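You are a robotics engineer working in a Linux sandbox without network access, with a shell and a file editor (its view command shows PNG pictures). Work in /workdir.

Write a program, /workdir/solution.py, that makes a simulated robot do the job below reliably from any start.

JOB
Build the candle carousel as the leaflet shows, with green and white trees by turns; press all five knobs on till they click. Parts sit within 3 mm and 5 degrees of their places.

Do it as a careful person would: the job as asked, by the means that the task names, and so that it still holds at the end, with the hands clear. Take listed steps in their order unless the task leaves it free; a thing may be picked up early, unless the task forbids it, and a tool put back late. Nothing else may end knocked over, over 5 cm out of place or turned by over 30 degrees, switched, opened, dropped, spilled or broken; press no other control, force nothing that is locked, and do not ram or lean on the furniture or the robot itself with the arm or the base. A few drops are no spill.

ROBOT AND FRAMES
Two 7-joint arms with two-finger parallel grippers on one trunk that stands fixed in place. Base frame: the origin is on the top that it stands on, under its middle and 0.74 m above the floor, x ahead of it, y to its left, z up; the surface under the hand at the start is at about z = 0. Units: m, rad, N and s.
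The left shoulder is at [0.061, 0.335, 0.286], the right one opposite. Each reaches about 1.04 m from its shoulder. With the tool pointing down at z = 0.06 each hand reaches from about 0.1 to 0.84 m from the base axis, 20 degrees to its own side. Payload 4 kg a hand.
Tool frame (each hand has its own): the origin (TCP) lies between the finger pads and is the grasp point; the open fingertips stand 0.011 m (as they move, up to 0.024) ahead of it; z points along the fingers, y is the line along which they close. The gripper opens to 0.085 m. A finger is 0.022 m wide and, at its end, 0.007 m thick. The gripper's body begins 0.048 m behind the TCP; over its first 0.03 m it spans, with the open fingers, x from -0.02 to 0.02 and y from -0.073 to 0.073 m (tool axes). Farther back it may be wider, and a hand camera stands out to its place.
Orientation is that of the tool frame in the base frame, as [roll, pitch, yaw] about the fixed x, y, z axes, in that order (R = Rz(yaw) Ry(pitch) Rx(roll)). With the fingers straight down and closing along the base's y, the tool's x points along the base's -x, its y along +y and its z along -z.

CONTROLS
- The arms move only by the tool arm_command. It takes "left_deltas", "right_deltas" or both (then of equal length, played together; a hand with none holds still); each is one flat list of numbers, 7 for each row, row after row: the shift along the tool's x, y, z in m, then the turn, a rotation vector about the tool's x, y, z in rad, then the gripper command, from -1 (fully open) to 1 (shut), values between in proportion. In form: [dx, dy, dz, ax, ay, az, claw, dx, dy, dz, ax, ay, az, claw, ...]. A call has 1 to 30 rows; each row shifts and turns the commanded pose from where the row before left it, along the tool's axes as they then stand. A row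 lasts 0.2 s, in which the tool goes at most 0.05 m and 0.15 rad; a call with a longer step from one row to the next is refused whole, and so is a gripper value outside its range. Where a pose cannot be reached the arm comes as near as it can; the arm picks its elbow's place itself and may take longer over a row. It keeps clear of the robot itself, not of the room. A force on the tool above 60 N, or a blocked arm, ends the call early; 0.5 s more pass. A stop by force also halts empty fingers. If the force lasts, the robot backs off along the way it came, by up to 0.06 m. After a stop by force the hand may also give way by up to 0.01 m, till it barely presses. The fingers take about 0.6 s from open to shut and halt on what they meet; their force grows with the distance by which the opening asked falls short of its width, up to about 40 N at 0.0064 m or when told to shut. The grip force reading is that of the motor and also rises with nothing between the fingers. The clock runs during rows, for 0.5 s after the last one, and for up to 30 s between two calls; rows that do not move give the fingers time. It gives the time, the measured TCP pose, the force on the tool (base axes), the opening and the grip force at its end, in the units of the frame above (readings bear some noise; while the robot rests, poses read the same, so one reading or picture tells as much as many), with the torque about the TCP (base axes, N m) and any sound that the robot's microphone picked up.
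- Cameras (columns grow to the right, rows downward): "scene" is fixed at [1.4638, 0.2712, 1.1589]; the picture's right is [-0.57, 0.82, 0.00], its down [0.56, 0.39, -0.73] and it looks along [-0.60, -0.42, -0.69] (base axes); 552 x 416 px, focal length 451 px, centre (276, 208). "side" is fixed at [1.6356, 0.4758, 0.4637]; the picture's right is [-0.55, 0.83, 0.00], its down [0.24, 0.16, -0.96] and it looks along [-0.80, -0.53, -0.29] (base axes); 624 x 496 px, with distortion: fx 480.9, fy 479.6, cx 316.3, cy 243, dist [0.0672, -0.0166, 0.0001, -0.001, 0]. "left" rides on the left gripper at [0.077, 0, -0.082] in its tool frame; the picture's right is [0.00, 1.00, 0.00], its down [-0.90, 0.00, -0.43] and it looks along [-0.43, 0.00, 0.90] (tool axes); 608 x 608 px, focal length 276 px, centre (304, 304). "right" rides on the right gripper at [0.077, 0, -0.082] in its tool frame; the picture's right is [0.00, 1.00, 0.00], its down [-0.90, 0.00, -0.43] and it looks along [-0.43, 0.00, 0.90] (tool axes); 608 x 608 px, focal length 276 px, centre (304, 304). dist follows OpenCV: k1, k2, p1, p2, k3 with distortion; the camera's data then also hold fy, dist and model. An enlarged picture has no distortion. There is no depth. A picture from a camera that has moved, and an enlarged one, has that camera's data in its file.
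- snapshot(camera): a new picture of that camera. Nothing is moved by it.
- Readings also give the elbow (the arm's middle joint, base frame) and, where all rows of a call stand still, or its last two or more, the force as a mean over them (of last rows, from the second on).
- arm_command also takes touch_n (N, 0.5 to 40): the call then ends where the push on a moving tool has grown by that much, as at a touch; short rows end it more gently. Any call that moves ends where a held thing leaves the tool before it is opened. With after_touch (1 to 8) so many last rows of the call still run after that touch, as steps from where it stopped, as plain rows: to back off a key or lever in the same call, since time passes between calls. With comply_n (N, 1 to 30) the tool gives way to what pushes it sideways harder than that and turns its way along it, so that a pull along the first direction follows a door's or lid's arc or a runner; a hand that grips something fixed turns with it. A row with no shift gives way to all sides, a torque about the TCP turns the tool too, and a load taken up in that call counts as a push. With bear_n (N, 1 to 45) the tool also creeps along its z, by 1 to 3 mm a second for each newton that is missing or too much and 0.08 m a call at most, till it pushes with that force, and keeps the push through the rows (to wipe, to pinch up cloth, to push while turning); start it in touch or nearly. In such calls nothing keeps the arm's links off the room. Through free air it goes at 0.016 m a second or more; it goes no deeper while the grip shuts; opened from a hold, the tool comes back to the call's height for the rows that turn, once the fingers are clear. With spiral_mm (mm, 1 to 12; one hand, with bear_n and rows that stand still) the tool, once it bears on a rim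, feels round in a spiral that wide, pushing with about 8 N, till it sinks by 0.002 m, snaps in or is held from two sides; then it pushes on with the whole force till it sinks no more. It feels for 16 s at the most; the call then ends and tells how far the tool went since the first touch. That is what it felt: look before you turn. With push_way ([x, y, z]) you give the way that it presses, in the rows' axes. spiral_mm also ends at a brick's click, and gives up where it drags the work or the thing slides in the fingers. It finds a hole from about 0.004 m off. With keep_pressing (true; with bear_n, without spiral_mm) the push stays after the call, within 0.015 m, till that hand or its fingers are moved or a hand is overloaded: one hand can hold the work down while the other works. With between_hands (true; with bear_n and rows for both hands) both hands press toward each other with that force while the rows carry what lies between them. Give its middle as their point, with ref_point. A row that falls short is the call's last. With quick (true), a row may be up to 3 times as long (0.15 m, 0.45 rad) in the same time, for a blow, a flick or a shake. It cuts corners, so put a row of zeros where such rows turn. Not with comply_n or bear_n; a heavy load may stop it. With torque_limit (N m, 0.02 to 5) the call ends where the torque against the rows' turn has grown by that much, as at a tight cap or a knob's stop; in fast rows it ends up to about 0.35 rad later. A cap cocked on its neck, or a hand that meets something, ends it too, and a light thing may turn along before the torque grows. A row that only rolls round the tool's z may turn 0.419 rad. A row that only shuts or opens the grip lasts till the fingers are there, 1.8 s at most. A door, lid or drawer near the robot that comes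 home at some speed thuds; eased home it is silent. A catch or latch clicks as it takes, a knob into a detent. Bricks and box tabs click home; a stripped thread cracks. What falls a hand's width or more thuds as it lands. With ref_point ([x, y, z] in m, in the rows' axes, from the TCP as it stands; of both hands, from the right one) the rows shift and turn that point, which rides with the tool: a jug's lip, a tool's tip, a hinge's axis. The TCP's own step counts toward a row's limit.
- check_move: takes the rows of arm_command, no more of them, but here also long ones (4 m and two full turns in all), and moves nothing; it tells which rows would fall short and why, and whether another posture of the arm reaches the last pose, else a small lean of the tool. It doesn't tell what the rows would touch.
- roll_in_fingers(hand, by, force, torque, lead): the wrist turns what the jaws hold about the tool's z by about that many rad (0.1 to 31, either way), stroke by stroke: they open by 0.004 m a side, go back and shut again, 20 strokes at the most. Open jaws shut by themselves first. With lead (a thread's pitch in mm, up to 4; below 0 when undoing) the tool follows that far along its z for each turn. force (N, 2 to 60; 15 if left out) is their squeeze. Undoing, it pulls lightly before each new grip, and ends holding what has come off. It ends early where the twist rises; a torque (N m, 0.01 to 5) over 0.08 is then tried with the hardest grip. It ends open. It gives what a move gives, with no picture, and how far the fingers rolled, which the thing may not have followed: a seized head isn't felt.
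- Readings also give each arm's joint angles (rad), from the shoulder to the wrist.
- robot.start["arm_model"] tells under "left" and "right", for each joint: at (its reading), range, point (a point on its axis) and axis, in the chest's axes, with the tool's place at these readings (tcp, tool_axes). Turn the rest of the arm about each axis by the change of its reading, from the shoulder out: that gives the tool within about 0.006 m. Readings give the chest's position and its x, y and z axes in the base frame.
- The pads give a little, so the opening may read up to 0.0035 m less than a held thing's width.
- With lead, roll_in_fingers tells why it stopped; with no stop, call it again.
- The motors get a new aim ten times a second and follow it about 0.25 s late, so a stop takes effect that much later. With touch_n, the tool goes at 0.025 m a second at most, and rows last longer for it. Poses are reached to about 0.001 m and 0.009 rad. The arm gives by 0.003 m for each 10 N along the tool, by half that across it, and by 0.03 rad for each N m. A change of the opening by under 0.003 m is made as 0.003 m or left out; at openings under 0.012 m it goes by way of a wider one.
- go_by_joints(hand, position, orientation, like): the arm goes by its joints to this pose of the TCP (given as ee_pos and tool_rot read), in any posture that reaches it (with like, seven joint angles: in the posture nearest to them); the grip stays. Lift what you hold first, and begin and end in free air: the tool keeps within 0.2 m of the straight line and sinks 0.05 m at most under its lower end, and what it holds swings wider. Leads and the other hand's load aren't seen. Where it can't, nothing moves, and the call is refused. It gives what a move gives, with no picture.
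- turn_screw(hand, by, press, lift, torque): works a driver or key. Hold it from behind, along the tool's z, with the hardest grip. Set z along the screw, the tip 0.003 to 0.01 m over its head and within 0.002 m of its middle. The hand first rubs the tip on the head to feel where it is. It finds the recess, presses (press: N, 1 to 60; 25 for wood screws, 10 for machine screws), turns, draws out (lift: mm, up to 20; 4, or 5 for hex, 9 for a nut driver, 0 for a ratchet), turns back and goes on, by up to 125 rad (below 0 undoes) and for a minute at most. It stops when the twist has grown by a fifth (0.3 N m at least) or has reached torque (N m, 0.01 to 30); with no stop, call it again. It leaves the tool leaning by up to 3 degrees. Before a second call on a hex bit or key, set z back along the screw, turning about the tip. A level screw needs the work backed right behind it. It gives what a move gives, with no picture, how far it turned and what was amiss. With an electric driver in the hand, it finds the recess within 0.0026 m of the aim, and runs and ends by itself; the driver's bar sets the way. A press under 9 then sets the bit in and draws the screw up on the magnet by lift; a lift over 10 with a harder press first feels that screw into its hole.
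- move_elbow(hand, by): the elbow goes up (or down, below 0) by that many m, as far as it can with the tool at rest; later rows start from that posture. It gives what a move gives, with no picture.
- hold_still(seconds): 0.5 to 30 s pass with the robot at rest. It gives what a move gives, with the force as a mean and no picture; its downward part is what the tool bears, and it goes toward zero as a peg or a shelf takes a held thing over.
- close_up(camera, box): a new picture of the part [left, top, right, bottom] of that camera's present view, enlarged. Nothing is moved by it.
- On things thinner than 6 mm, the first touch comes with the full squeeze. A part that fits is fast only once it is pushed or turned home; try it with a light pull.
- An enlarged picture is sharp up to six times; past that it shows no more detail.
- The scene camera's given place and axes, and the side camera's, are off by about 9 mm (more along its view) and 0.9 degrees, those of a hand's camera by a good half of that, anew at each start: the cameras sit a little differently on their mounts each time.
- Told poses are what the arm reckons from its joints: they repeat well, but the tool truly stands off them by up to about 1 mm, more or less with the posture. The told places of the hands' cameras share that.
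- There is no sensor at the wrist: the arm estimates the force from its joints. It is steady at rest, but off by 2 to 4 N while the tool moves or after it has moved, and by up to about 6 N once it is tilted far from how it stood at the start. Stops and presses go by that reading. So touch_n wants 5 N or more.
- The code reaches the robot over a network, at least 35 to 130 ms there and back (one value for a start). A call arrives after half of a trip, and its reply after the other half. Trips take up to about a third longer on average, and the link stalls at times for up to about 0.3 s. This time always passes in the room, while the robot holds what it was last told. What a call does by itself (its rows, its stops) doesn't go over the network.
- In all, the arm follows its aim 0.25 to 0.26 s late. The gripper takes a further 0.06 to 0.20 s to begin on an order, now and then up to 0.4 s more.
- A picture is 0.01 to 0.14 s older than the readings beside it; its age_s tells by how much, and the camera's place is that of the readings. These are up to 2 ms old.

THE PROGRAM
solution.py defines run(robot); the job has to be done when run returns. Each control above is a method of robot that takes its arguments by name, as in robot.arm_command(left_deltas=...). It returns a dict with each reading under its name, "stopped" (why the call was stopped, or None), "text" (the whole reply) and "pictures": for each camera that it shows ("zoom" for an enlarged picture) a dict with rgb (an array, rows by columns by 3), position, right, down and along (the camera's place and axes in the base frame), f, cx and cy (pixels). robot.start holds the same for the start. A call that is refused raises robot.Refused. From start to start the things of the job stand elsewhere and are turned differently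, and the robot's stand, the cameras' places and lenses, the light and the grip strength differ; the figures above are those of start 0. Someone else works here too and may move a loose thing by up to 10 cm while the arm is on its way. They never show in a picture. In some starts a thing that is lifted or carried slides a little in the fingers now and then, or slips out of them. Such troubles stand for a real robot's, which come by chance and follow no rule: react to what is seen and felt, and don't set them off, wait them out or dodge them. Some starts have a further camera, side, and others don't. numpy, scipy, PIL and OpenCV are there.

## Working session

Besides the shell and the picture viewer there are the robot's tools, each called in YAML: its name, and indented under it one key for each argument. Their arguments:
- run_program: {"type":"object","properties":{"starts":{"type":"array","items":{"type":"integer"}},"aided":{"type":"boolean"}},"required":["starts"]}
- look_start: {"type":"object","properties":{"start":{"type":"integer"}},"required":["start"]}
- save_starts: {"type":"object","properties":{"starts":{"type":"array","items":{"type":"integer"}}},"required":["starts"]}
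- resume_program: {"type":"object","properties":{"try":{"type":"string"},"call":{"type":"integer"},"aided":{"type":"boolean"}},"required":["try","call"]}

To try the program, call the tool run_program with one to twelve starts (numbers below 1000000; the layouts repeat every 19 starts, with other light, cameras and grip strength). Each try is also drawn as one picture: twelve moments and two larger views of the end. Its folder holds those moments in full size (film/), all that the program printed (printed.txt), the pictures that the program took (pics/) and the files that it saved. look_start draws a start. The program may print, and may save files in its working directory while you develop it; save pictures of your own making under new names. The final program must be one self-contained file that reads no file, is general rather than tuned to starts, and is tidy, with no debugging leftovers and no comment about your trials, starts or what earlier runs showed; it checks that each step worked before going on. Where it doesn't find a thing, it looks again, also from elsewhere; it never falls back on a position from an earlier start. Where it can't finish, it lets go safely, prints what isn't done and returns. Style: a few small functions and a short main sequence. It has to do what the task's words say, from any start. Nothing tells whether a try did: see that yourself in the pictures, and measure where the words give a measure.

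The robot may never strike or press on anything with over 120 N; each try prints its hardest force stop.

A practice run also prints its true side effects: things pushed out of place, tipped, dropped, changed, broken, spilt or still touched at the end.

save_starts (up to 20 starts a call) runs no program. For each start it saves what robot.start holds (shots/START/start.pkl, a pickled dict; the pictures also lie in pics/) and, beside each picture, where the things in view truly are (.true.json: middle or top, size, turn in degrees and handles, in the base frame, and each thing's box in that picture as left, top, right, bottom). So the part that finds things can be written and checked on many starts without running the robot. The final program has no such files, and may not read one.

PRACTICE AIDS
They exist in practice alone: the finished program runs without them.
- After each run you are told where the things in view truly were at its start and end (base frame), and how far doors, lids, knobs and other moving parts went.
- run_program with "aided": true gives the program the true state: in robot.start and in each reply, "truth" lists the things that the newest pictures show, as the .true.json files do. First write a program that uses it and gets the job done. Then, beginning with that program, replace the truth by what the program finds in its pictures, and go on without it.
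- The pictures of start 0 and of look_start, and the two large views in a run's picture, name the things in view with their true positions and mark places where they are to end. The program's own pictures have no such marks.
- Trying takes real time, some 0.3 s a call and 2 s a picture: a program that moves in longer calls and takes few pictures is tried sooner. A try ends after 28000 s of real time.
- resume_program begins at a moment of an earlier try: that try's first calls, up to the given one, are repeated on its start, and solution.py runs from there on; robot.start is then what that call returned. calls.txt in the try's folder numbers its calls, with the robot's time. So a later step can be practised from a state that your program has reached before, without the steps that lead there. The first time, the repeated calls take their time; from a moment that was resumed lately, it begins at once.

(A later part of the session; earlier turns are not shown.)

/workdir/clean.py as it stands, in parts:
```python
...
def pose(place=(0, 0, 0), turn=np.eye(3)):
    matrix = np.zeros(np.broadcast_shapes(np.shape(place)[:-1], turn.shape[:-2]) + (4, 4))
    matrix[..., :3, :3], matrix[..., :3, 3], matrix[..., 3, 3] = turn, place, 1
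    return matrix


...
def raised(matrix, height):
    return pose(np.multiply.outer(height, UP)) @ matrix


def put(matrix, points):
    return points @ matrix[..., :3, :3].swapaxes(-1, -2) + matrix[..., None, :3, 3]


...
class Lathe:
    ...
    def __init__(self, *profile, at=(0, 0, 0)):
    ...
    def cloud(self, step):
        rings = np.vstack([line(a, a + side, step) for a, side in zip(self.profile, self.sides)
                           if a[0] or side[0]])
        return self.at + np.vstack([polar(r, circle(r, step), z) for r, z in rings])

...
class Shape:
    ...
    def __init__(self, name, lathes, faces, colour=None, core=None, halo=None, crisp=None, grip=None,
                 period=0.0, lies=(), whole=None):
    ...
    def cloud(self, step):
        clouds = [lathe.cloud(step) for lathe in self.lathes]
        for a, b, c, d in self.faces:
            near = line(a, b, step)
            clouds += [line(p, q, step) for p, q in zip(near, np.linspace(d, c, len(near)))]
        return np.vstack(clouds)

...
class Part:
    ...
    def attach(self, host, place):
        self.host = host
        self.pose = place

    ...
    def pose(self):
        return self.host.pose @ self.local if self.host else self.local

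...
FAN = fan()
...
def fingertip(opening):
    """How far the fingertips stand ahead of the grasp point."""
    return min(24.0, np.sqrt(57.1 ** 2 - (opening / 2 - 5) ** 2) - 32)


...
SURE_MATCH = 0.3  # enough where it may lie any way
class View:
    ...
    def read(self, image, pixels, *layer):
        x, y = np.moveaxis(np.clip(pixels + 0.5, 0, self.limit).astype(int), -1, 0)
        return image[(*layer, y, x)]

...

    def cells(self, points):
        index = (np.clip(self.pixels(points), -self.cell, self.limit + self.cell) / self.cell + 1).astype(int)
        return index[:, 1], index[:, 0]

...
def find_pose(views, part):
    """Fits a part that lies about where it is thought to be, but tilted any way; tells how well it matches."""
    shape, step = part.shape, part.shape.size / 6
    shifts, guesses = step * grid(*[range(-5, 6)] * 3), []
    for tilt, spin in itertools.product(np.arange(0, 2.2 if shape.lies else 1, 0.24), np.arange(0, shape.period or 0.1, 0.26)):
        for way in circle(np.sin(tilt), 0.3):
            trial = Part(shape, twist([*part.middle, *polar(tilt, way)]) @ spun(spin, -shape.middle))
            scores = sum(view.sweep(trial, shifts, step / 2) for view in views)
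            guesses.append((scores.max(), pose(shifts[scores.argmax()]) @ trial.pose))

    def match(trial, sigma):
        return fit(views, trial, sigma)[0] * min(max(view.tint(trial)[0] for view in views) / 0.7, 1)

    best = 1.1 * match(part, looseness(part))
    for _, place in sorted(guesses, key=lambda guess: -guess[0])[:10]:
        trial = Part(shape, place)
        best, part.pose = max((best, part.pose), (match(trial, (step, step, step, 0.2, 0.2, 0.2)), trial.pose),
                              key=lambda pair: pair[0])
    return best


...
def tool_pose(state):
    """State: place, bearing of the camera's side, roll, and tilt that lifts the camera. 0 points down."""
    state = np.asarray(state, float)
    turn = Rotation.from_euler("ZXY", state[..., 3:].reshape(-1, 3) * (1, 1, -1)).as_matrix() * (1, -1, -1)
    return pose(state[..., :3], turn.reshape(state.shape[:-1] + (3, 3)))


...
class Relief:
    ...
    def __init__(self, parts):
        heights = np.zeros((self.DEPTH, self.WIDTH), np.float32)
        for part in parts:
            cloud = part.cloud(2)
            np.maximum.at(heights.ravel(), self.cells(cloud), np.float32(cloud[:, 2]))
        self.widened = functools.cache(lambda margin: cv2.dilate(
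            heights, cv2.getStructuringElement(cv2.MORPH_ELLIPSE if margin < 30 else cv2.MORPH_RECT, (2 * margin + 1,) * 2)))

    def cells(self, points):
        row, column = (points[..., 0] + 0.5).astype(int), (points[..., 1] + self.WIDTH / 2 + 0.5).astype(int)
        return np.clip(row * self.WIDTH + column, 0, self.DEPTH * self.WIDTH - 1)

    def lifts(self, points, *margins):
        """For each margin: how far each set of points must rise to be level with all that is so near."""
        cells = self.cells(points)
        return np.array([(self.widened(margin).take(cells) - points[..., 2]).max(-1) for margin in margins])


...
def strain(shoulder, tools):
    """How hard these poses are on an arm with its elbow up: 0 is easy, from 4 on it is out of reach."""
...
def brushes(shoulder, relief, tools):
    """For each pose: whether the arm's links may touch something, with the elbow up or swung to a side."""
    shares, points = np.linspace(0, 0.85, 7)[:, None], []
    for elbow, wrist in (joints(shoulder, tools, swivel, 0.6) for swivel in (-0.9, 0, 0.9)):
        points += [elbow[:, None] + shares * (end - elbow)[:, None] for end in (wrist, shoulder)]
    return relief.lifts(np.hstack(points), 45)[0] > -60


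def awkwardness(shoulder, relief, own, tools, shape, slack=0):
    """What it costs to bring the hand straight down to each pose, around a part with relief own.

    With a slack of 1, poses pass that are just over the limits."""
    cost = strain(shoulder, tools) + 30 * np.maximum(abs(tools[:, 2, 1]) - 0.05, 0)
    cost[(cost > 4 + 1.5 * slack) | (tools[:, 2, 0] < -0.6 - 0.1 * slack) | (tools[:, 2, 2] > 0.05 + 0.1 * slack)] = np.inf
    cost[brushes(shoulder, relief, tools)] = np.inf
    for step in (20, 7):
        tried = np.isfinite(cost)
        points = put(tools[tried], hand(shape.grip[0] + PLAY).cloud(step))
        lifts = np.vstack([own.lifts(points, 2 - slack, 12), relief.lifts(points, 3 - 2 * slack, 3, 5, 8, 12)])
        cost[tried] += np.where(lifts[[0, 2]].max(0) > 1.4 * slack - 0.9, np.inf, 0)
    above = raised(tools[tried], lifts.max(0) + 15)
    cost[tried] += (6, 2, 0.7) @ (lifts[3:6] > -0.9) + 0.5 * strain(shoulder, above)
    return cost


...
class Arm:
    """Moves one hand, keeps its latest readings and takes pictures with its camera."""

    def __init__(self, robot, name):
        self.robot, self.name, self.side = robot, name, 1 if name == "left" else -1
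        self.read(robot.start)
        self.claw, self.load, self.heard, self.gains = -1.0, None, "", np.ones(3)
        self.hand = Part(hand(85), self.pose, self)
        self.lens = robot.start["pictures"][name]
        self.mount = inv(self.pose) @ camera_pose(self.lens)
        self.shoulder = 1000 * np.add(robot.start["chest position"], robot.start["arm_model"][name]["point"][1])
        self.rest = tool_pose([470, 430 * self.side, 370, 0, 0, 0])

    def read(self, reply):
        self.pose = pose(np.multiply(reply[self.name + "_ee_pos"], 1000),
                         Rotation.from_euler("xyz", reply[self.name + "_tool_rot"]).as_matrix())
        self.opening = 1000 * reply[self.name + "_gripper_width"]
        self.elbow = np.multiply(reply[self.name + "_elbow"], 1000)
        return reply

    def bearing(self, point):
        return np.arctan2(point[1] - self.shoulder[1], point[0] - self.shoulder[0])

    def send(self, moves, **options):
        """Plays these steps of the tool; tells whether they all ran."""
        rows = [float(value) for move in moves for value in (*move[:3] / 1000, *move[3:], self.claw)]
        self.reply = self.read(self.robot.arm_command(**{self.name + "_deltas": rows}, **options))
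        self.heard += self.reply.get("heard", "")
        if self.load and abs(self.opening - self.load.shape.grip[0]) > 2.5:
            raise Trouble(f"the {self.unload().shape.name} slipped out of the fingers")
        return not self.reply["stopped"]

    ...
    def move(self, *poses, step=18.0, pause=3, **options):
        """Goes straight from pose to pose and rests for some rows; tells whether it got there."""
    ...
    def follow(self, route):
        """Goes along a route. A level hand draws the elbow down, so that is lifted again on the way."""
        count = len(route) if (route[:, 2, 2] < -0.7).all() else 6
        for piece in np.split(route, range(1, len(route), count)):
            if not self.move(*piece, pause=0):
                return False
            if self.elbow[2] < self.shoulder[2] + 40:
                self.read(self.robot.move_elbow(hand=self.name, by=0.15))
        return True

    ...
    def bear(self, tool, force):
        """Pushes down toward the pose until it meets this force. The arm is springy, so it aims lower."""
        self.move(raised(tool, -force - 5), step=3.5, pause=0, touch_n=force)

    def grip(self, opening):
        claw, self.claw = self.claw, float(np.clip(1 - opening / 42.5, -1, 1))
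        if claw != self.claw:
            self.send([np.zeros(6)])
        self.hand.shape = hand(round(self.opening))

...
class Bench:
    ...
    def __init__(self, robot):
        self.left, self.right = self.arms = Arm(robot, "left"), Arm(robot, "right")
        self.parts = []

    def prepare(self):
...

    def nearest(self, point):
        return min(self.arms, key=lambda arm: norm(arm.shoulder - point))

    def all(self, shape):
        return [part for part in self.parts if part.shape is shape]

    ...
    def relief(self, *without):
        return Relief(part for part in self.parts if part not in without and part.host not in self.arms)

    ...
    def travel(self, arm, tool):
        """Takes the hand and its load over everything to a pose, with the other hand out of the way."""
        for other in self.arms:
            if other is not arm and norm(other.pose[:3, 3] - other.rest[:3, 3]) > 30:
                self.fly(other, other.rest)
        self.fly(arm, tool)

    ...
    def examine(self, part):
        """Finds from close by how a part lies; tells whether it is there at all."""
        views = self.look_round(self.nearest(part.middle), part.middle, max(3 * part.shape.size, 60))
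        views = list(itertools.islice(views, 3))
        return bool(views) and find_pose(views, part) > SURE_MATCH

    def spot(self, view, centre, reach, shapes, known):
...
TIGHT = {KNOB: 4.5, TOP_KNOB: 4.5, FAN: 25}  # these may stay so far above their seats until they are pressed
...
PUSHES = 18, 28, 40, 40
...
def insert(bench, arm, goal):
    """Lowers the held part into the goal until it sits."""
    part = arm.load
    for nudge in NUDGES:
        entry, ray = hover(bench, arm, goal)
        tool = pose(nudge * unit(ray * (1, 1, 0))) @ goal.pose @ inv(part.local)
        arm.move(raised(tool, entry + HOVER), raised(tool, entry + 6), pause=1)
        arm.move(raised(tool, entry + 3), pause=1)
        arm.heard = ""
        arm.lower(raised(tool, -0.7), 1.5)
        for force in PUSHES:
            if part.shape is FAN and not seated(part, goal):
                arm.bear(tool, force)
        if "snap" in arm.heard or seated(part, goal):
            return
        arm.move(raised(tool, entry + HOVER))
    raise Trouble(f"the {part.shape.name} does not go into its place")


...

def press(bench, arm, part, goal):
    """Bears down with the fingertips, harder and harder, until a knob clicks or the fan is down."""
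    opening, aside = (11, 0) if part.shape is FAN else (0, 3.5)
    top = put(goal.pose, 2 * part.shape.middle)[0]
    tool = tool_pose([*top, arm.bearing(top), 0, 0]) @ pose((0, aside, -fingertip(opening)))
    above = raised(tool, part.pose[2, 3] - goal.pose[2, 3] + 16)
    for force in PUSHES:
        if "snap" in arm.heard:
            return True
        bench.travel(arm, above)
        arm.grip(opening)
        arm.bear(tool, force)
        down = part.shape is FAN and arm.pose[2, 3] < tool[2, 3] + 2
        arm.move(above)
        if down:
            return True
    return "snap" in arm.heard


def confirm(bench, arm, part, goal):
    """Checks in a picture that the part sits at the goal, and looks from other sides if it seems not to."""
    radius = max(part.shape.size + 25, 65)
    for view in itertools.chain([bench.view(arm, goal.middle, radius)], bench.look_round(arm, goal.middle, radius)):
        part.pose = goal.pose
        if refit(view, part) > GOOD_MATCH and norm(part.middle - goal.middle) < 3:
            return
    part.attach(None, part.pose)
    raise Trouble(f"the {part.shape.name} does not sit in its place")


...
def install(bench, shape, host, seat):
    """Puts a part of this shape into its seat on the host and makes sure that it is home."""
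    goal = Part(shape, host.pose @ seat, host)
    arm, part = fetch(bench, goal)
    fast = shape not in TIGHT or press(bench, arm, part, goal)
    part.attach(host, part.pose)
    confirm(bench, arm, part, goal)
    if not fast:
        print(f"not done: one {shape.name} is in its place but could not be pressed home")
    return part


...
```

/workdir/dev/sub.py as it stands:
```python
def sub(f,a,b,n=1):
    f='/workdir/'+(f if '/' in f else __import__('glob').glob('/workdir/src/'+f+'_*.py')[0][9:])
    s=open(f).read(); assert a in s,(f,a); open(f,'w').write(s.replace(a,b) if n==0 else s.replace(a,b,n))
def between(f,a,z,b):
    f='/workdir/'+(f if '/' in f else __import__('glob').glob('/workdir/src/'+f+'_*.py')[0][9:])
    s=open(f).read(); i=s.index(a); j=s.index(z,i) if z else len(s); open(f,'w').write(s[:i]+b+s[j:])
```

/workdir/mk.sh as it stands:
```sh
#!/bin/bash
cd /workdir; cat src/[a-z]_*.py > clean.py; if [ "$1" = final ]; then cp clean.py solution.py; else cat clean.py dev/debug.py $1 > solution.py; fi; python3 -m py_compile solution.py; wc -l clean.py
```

View /workdir/start0/pics/000_scene.png

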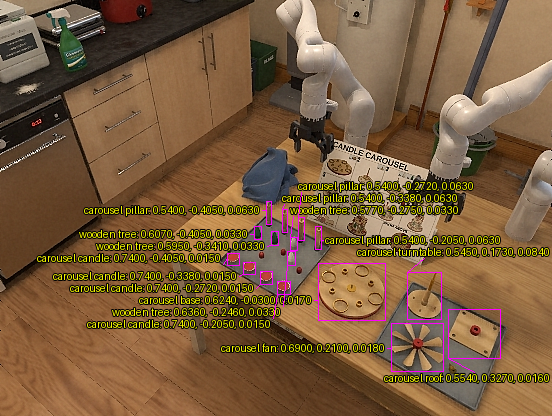

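```bash
cd /workdir; cp -r src src_bak_025; PYTHONPATH=dev python3 - <<'EOF'
from sub import *
# 1 settle
sub('f','''        return bool(views) and find_pose(views, part) > SURE_MATCH
''','''        if not views or find_pose(views, part) < SURE_MATCH:
            return False
        sunk = self.relief(part).lifts(part.cloud(2), 0)[0]
        part.pose = raised(part.pose, sunk if 0 < sunk < 2 else 0)
        return True
''')
# 2 shared sounds, pressing arm
sub('e','''    def __init__(self, robot, name):
        self.robot, self.name, self.side = robot, name, 1 if name == "left" else -1
        self.read(robot.start)
        self.claw, self.load, self.heard, self.gains = -1.0, None, "", np.ones(3)
''','''    def __init__(self, robot, name, sounds):
        self.robot, self.name, self.side = robot, name, 1 if name == "left" else -1
        self.read(robot.start)
        self.claw, self.load, self.sounds, self.gains = -1.0, None, sounds, np.ones(3)
''')
sub('e','''        self.heard += self.reply.get("heard", "")
''','''        self.sounds.append(self.reply.get("heard", ""))
''')
sub('e','''all() else 6''','''all() else 4''')
sub('f','''        self.left, self.right = self.arms = Arm(robot, "left"), Arm(robot, "right")
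        self.parts = []
''','''        self.parts, self.sounds = [], []
        self.left, self.right = self.arms = Arm(robot, "left", self.sounds), Arm(robot, "right", self.sounds)
''')
sub('f','''    def nearest(self, point):''','''    def clicked(self):
        return any("snap" in sound for sound in self.sounds)

    def nearest(self, point):''')
sub('g','''        arm.heard = ""
''','''        bench.sounds.clear()
''')
sub('g','''if "snap" in arm.heard or seated''','''if bench.clicked() or seated''')
between('g','def press(','def confirm(','''def fingertips_on(arm, goal, opening):
    """The tool pose that sets the fingertips on top of a part at the goal; shut, only one of them."""
    top = put(goal.pose, 2 * goal.shape.middle)[0]
    return tool_pose([*top, arm.bearing(top), 0, 0]) @ pose((0, 0 if opening else 3.5, -fingertip(opening)))


def press(bench, last, part, goal):
    """Bears down on a part, harder and harder, until a knob clicks or the fan is down.

    Gives the arm that did it and whether that worked."""
    opening = 11 if part.shape is FAN else 0
    arm = min(bench.arms, key=lambda arm: strain(arm.shoulder, fingertips_on(arm, goal, opening)) - 2 * (arm is last))
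    tool = fingertips_on(arm, goal, opening)
    above = raised(tool, part.pose[2, 3] - goal.pose[2, 3] + 16)
    for force in PUSHES:
        bench.travel(arm, above)
        arm.grip(opening)
        arm.bear(tool, force)
        down = arm.pose[2, 3] < tool[2, 3] + 2
        arm.move(above)
        if down if part.shape is FAN else bench.clicked():
            return arm, True
    return arm, False


''')
sub('g','''    fast = shape not in TIGHT or press(bench, arm, part, goal)
    part.attach(host, part.pose)
    confirm(bench, arm, part, goal)
''','''    arm, fast = press(bench, arm, part, goal) if shape in TIGHT and not bench.clicked() else (arm, True)
    part.attach(host, part.pose)
    confirm(bench, arm, part, goal)
    bench.sounds.clear()
''')
EOF
grep -n "heard" src/*.py dev/*.py | cut -c1-160; awk 'length>120{print FILENAME": "FNR": "length}' src/*.py; cat dev/s3.py; grep -h "by bear\|by press" -A0 runs/025_start35/log.txt | cut -c1-200 | head -30
```

```text
src/e_arm.py:35:        self.sounds.append(self.reply.get("heard", ""))
dev/sol.py:737:        self.claw, self.load, self.heard, self.gains = -1.0, None, "", np.ones(3)
dev/sol.py:758:        self.heard += self.reply.get("heard", "")
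dev/sol.py:1192:        arm.heard = ""
dev/sol.py:1197:        if "snap" in arm.heard or seated(part, goal):
dev/sol.py:1214:        if "snap" in arm.heard:
dev/sol.py:1223:    return "snap" in arm.heard
src/c_vision.py: 254: 127
src/d_plan.py: 29: 125
src/d_plan.py: 81: 123
# feasibility of lying parts
from t import *
import sol,types
def mkbench(run,call):
    st=eval(open('/workdir/runs/%s/state_%d.txt'%(run,call)).read())
    b=Bench.__new__(Bench);b.parts=[Part(SH[n],np.array(T)) for n,T,h in st['parts']]
    for p,(n,T,h) in zip(b.parts,st['parts']): p.host=None if h is None else b.parts[h]
    b.arms=[types.SimpleNamespace(shoulder=np.array(s),name=n) for s,n in zip(st['shoulders'],('left','right'))];b.left,b.right=b.arms
    return b
if __name__=='__main__':
  rng=np.random.default_rng(1)
  calls=sorted(int(f.split('_')[-1][:-4]) for f in glob.glob('/workdir/runs/019_start8/state_*'))
  for idx,shape in ((19,TOP_KNOB),(14,KNOB),(1,GREEN_TREE),(5,PILLAR),(9,CANDLE)):
    if len(sys.argv)>1 and shape.name not in sys.argv[1:]: continue
    done=mkbench('019_start8',calls[idx]);b=mkbench('019_start8',calls[idx-1])
    new=[p for p in done.parts if p.host and p.shape in KIT and not any(q.host and q.shape is p.shape and norm(q.middle-p.middle)<30 for q in b.parts)][0]
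    shape=new.shape;goal=new.pose;part=b.loose(shape)[0];home=part.middle;res=[]
    for k in range(12):
        b.parts.remove(part);R=b.relief()
        while True:
            rest=spun(k*np.pi/6)@resting_poses(shape,(shape.lies or (90,))[-1],5)[0]
            c=home+(goal[:3,3]-home)*rng.uniform(0,.6)+rng.normal(0,40,3);c[2]=0;P=pose(c)@rest
            l=R.lifts(put(P,shape.cloud(4)),0,4)
            if l[1]<6.5 and l[1]-l[0]<.5: break
        part.pose=raised(P,l[0]);b.parts.append(part);t0=time.time()
        r=''
        for _ in range(4):
            if part.pose[2,2]>.7 or shape is PILLAR:
                pl=choose(b,[part],goal)
                if pl: r+='D%d'%np.degrees(state_of(pl[2])[5]);break
            for place in free_places(b,part):
                pl=choose(b,[part],place)
                if pl: break
            if not pl: r+='X';break
            tl=np.degrees(np.arccos(place[2,2]));r+='S%d/%d,'%(round(tl),np.degrees(state_of(pl[2])[5]))
            part.pose=place if tl>45 else pose([*place[:2,3],6])
        res.append('%s(%.0fs)'%(r,time.time()-t0))
    print(shape.name,*res,flush=True)
  r t1037 1  [610.5, 85.4, 180.8] [37.4, 0.1, -0.4] err [0.0, 0.0, -0.1] F [0.2, -0.1, 0.9] w 0.0 q [0.7, 1.1, 0.5, 0.4, -0.4, 1.7, 0.1] ez 466   by press
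  r t1040 12 {'touch_n': 18} [612.3, 87.8, 163.0] [37.9, 0.2, 1.0] err [1.8, 2.5, 22.0] F [-0.2, 0.6, 1.8] w 0.0 q [0.8, 1.1, 0.5, 0.5, -0.4, 1.6, 0.1] ez 475 stopped in row 12 (right hand): touch; cm
  r t1042 4  [610.4, 85.3, 180.5] [37.4, -0.1, 0.0] err [-0.1, -0.0, 0.0] F [-1.1, -0.2, 1.2] w 0.0 q [0.7, 1.1, 0.5, 0.4, -0.4, 1.6, 0.1] ez 472   by press
--
  r t1088 1  [611.0, 171.5, 178.9] [42.6, -0.1, 7.1] err [0.0, 0.0, 0.0] F [0.7, -1.2, 1.3] w 0.0 q [0.8, 1.3, 0.5, 0.1, -0.5, 1.7, 0.0] ez 414   by press
  r t1088 11 {'touch_n': 18} [610.8, 170.7, 174.8] [42.6, 0.0, 6.7] err [-5.0, -3.9, 33.8] F [-2.1, -0.4, 1.2] w 0.0 q [0.7, 1.3, 0.5, 0.0, -0.5, 1.7, 0.0] ez 406   by bear
  r t1090 4  [609.8, 170.5, 174.8] [42.6, 0.0, 6.6] err [-6.0, -4.1, -6.2] F [-0.6, 0.1, -0.3] w 0.0 q [0.8, 1.3, 0.5, 0.1, -0.5, 1.7, 0.0] ez 410   by press
--
  r t1094 15 {'touch_n': 28} [608.2, 169.4, 173.0] [42.5, -0.2, 6.1] err [-7.6, -5.2, 42.0] F [1.2, 0.4, 1.1] w 0.0 q [0.8, 1.3, 0.6, 0.0, -0.6, 1.7, 0.0] ez 403   by bear
  r t1095 4  [607.9, 168.7, 173.5] [42.5, -0.1, 6.0] err [-7.9, -5.9, -7.5] F [0.8, 1.1, 0.4] w 0.0 q [0.8, 1.3, 0.6, 0.0, -0.6, 1.7, 0.0] ez 404   by press
--
  l t1247 1  [612.6, 172.8, 180.8] [-16.3, -0.1, -0.2] err [0.0, 0.0, -0.1] F [0.7, -0.7, 0.1] w 0.0 q [0.1, 0.8, -0.3, 1.2, 0.2, 1.2, -0.1] ez 594   by press
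  l t1250 12 {'touch_n': 18} [614.8, 172.5, 164.4] [-16.3, 0.2, 0.3] err [1.7, -0.4, 23.4] F [-0.3, -0.8, 1.1] w 0.0 q [0.1, 0.8, -0.3, 1.2, 0.2, 1.2, -0.1] ez 590 stopped in row 10 (left hand): touch
  l t1251 4  [611.7, 173.4, 180.5] [-15.8, -0.2, -0.4] err [-1.4, 0.5, -0.5] F [2.3, 2.4, -1.3] w 0.0 q [0.1, 0.8, -0.3, 1.2, 0.2, 1.2, -0.1] ez 594   by press
--
  r t1310 1  [526.8, 179.6, 179.4] [48.0, 0.2, -0.2] err [0.0, 0.0, 0.0] F [-0.2, -0.7, -1.5] w 0.0 q [0.9, 1.1, 0.7, 0.4, -0.6, 1.7, 0.2] ez 459   by press
  r t1313 11 {'touch_n': 18} [527.9, 179.4, 162.9] [48.1, 0.2, 0.4] err [0.8, -0.1, 21.9] F [-0.3, 0.1, 1.4] w 0.0 q [1.0, 1.1, 0.7, 0.5, -0.6, 1.6, 0.2] ez 463 stopped in row 11 (right hand): touch; 
  r t1314 4  [526.1, 179.4, 179.5] [48.1, -0.4, -0.4] err [-1.0, -0.1, -0.7] F [-0.8, 0.2, 1.9] w 0.0 q [0.9, 1.1, 0.7, 0.4, -0.6, 1.7, 0.1] ez 458   by press
--
  r t1359 1  [520.3, 90.0, 180.2] [43.1, 0.0, -0.1] err [0.0, 0.0, -0.1] F [0.2, -0.8, -1.4] w 0.0 q [1.0, 0.9, 0.8, 1.0, -0.6, 1.4, 0.3] ez 533   by press
  r t1362 12 {'touch_n': 18} [522.5, 90.5, 163.2] [42.7, 0.0, 0.3] err [1.2, 0.4, 22.3] F [0.5, -0.5, 1.9] w 0.0 q [1.0, 0.9, 0.8, 1.0, -0.6, 1.4, 0.3] ez 529 stopped in row 10 (right hand): touch; cm
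  r t1363 4  [520.3, 89.5, 180.2] [43.2, -0.1, -0.2] err [-1.0, -0.6, -0.6] F [-0.5, -0.1, 0.4] w 0.0 q [1.0, 0.9, 0.8, 1.0, -0.6, 1.4, 0.3] ez 534   by press
--
  l t1415 15 {'touch_n': 18} [566.6, 133.9, 177.4] [-93.0, 0.1, 0.8] err [0.0, -0.6, 20.5] F [0.0, 1.0, -0.1] w 24.8 q [0.0, 0.7, -0.6, 1.3, 0.4, 1.2, 1.0] ez 599 stopped in row 14 (left hand): touch;
--
  l t1424 1  [566.8, 133.5, 202.8] [-22.0, -0.0, 0.1] err [0.0, 0.0, -0.1] F [0.6, 0.4, 0.5] w 10.8 q [0.2, 0.7, -0.3, 1.3, 0.2, 1.2, -0.1] ez 620   by press
  l t1426 11 {'touch_n': 18} [568.1, 133.3, 190.9] [-21.5, 0.1, -0.1] err [1.6, -0.4, 24.5] F [0.8, 1.5, 0.9] w 10.8 q [0.2, 0.7, -0.3, 1.3, 0.2, 1.2, -0.1] ez 616 stopped in row 9 (left hand): touch;
  l t1428 4  [564.9, 133.8, 203.2] [-21.5, 0.1, -0.1] err [-1.6, 0.1, 0.3] F [2.3, 0.9, 0.1] w 10.8 q [0.2, 0.7, -0.3, 1.3, 0.2, 1.2, -0.1] ez 621   by press
--
  l t1477 1  [564.7, 128.9, 238.7] [-21.6, -0.1, -0.1] err [0.1, 0.0, 1.0] F [0.2, 0.8, 0.8] w 0.0 q [0.5, 0.6, 0.2, 1.2, -0.1, 1.3, 0.1] ez 631   by press
```

```bash
cd /workdir; PYTHONPATH=dev python3 - <<'EOF'
from sub import *
sub('c','''    for tilt, spin in itertools.product(np.arange(0, 2.2 if shape.lies else 1, 0.24), np.arange(0, shape.period or 0.1, 0.26)):
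''','''    tilts, spins = np.arange(0, 2.2 if shape.lies else 1, 0.24), np.arange(0, shape.period or 0.1, 0.26)
    for tilt, spin in itertools.product(tilts, spins):
''')
between('d','''        heights = np.zeros((self.DEPTH''','''    def cells(self''','''        self.heights, self.wide = np.zeros((self.DEPTH, self.WIDTH), np.float32), {}
        for part in parts:
            cloud = part.cloud(2)
            np.maximum.at(self.heights.ravel(), self.cells(cloud), np.float32(cloud[:, 2]))

    def widened(self, margin):
        if margin not in self.wide:
            outline = cv2.MORPH_ELLIPSE if margin < 30 else cv2.MORPH_RECT
            self.wide[margin] = cv2.dilate(self.heights, cv2.getStructuringElement(outline, (2 * margin + 1,) * 2))
        return self.wide[margin]

''')
sub('d','''    cost[(cost > 4 + 1.5 * slack) | (tools[:, 2, 0] < -0.6 - 0.1 * slack) | (tools[:, 2, 2] > 0.05 + 0.1 * slack)] = np.inf
    cost[brushes(shoulder, relief, tools)] = np.inf
''','''    camera_under, pointing_up = tools[:, 2, 0] < -0.6 - 0.1 * slack, tools[:, 2, 2] > 0.05 + 0.1 * slack
    cost[(cost > 4 + 1.5 * slack) | camera_under | pointing_up | brushes(shoulder, relief, tools)] = np.inf
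''')
EOF
awk 'length>120{print FILENAME": "FNR": "length}' src/*.py; ./mk.sh; python3 -m pyflakes clean.py 2>&1 | head
```

```text
1379 clean.py
python3.13: No module named pyflakes
```

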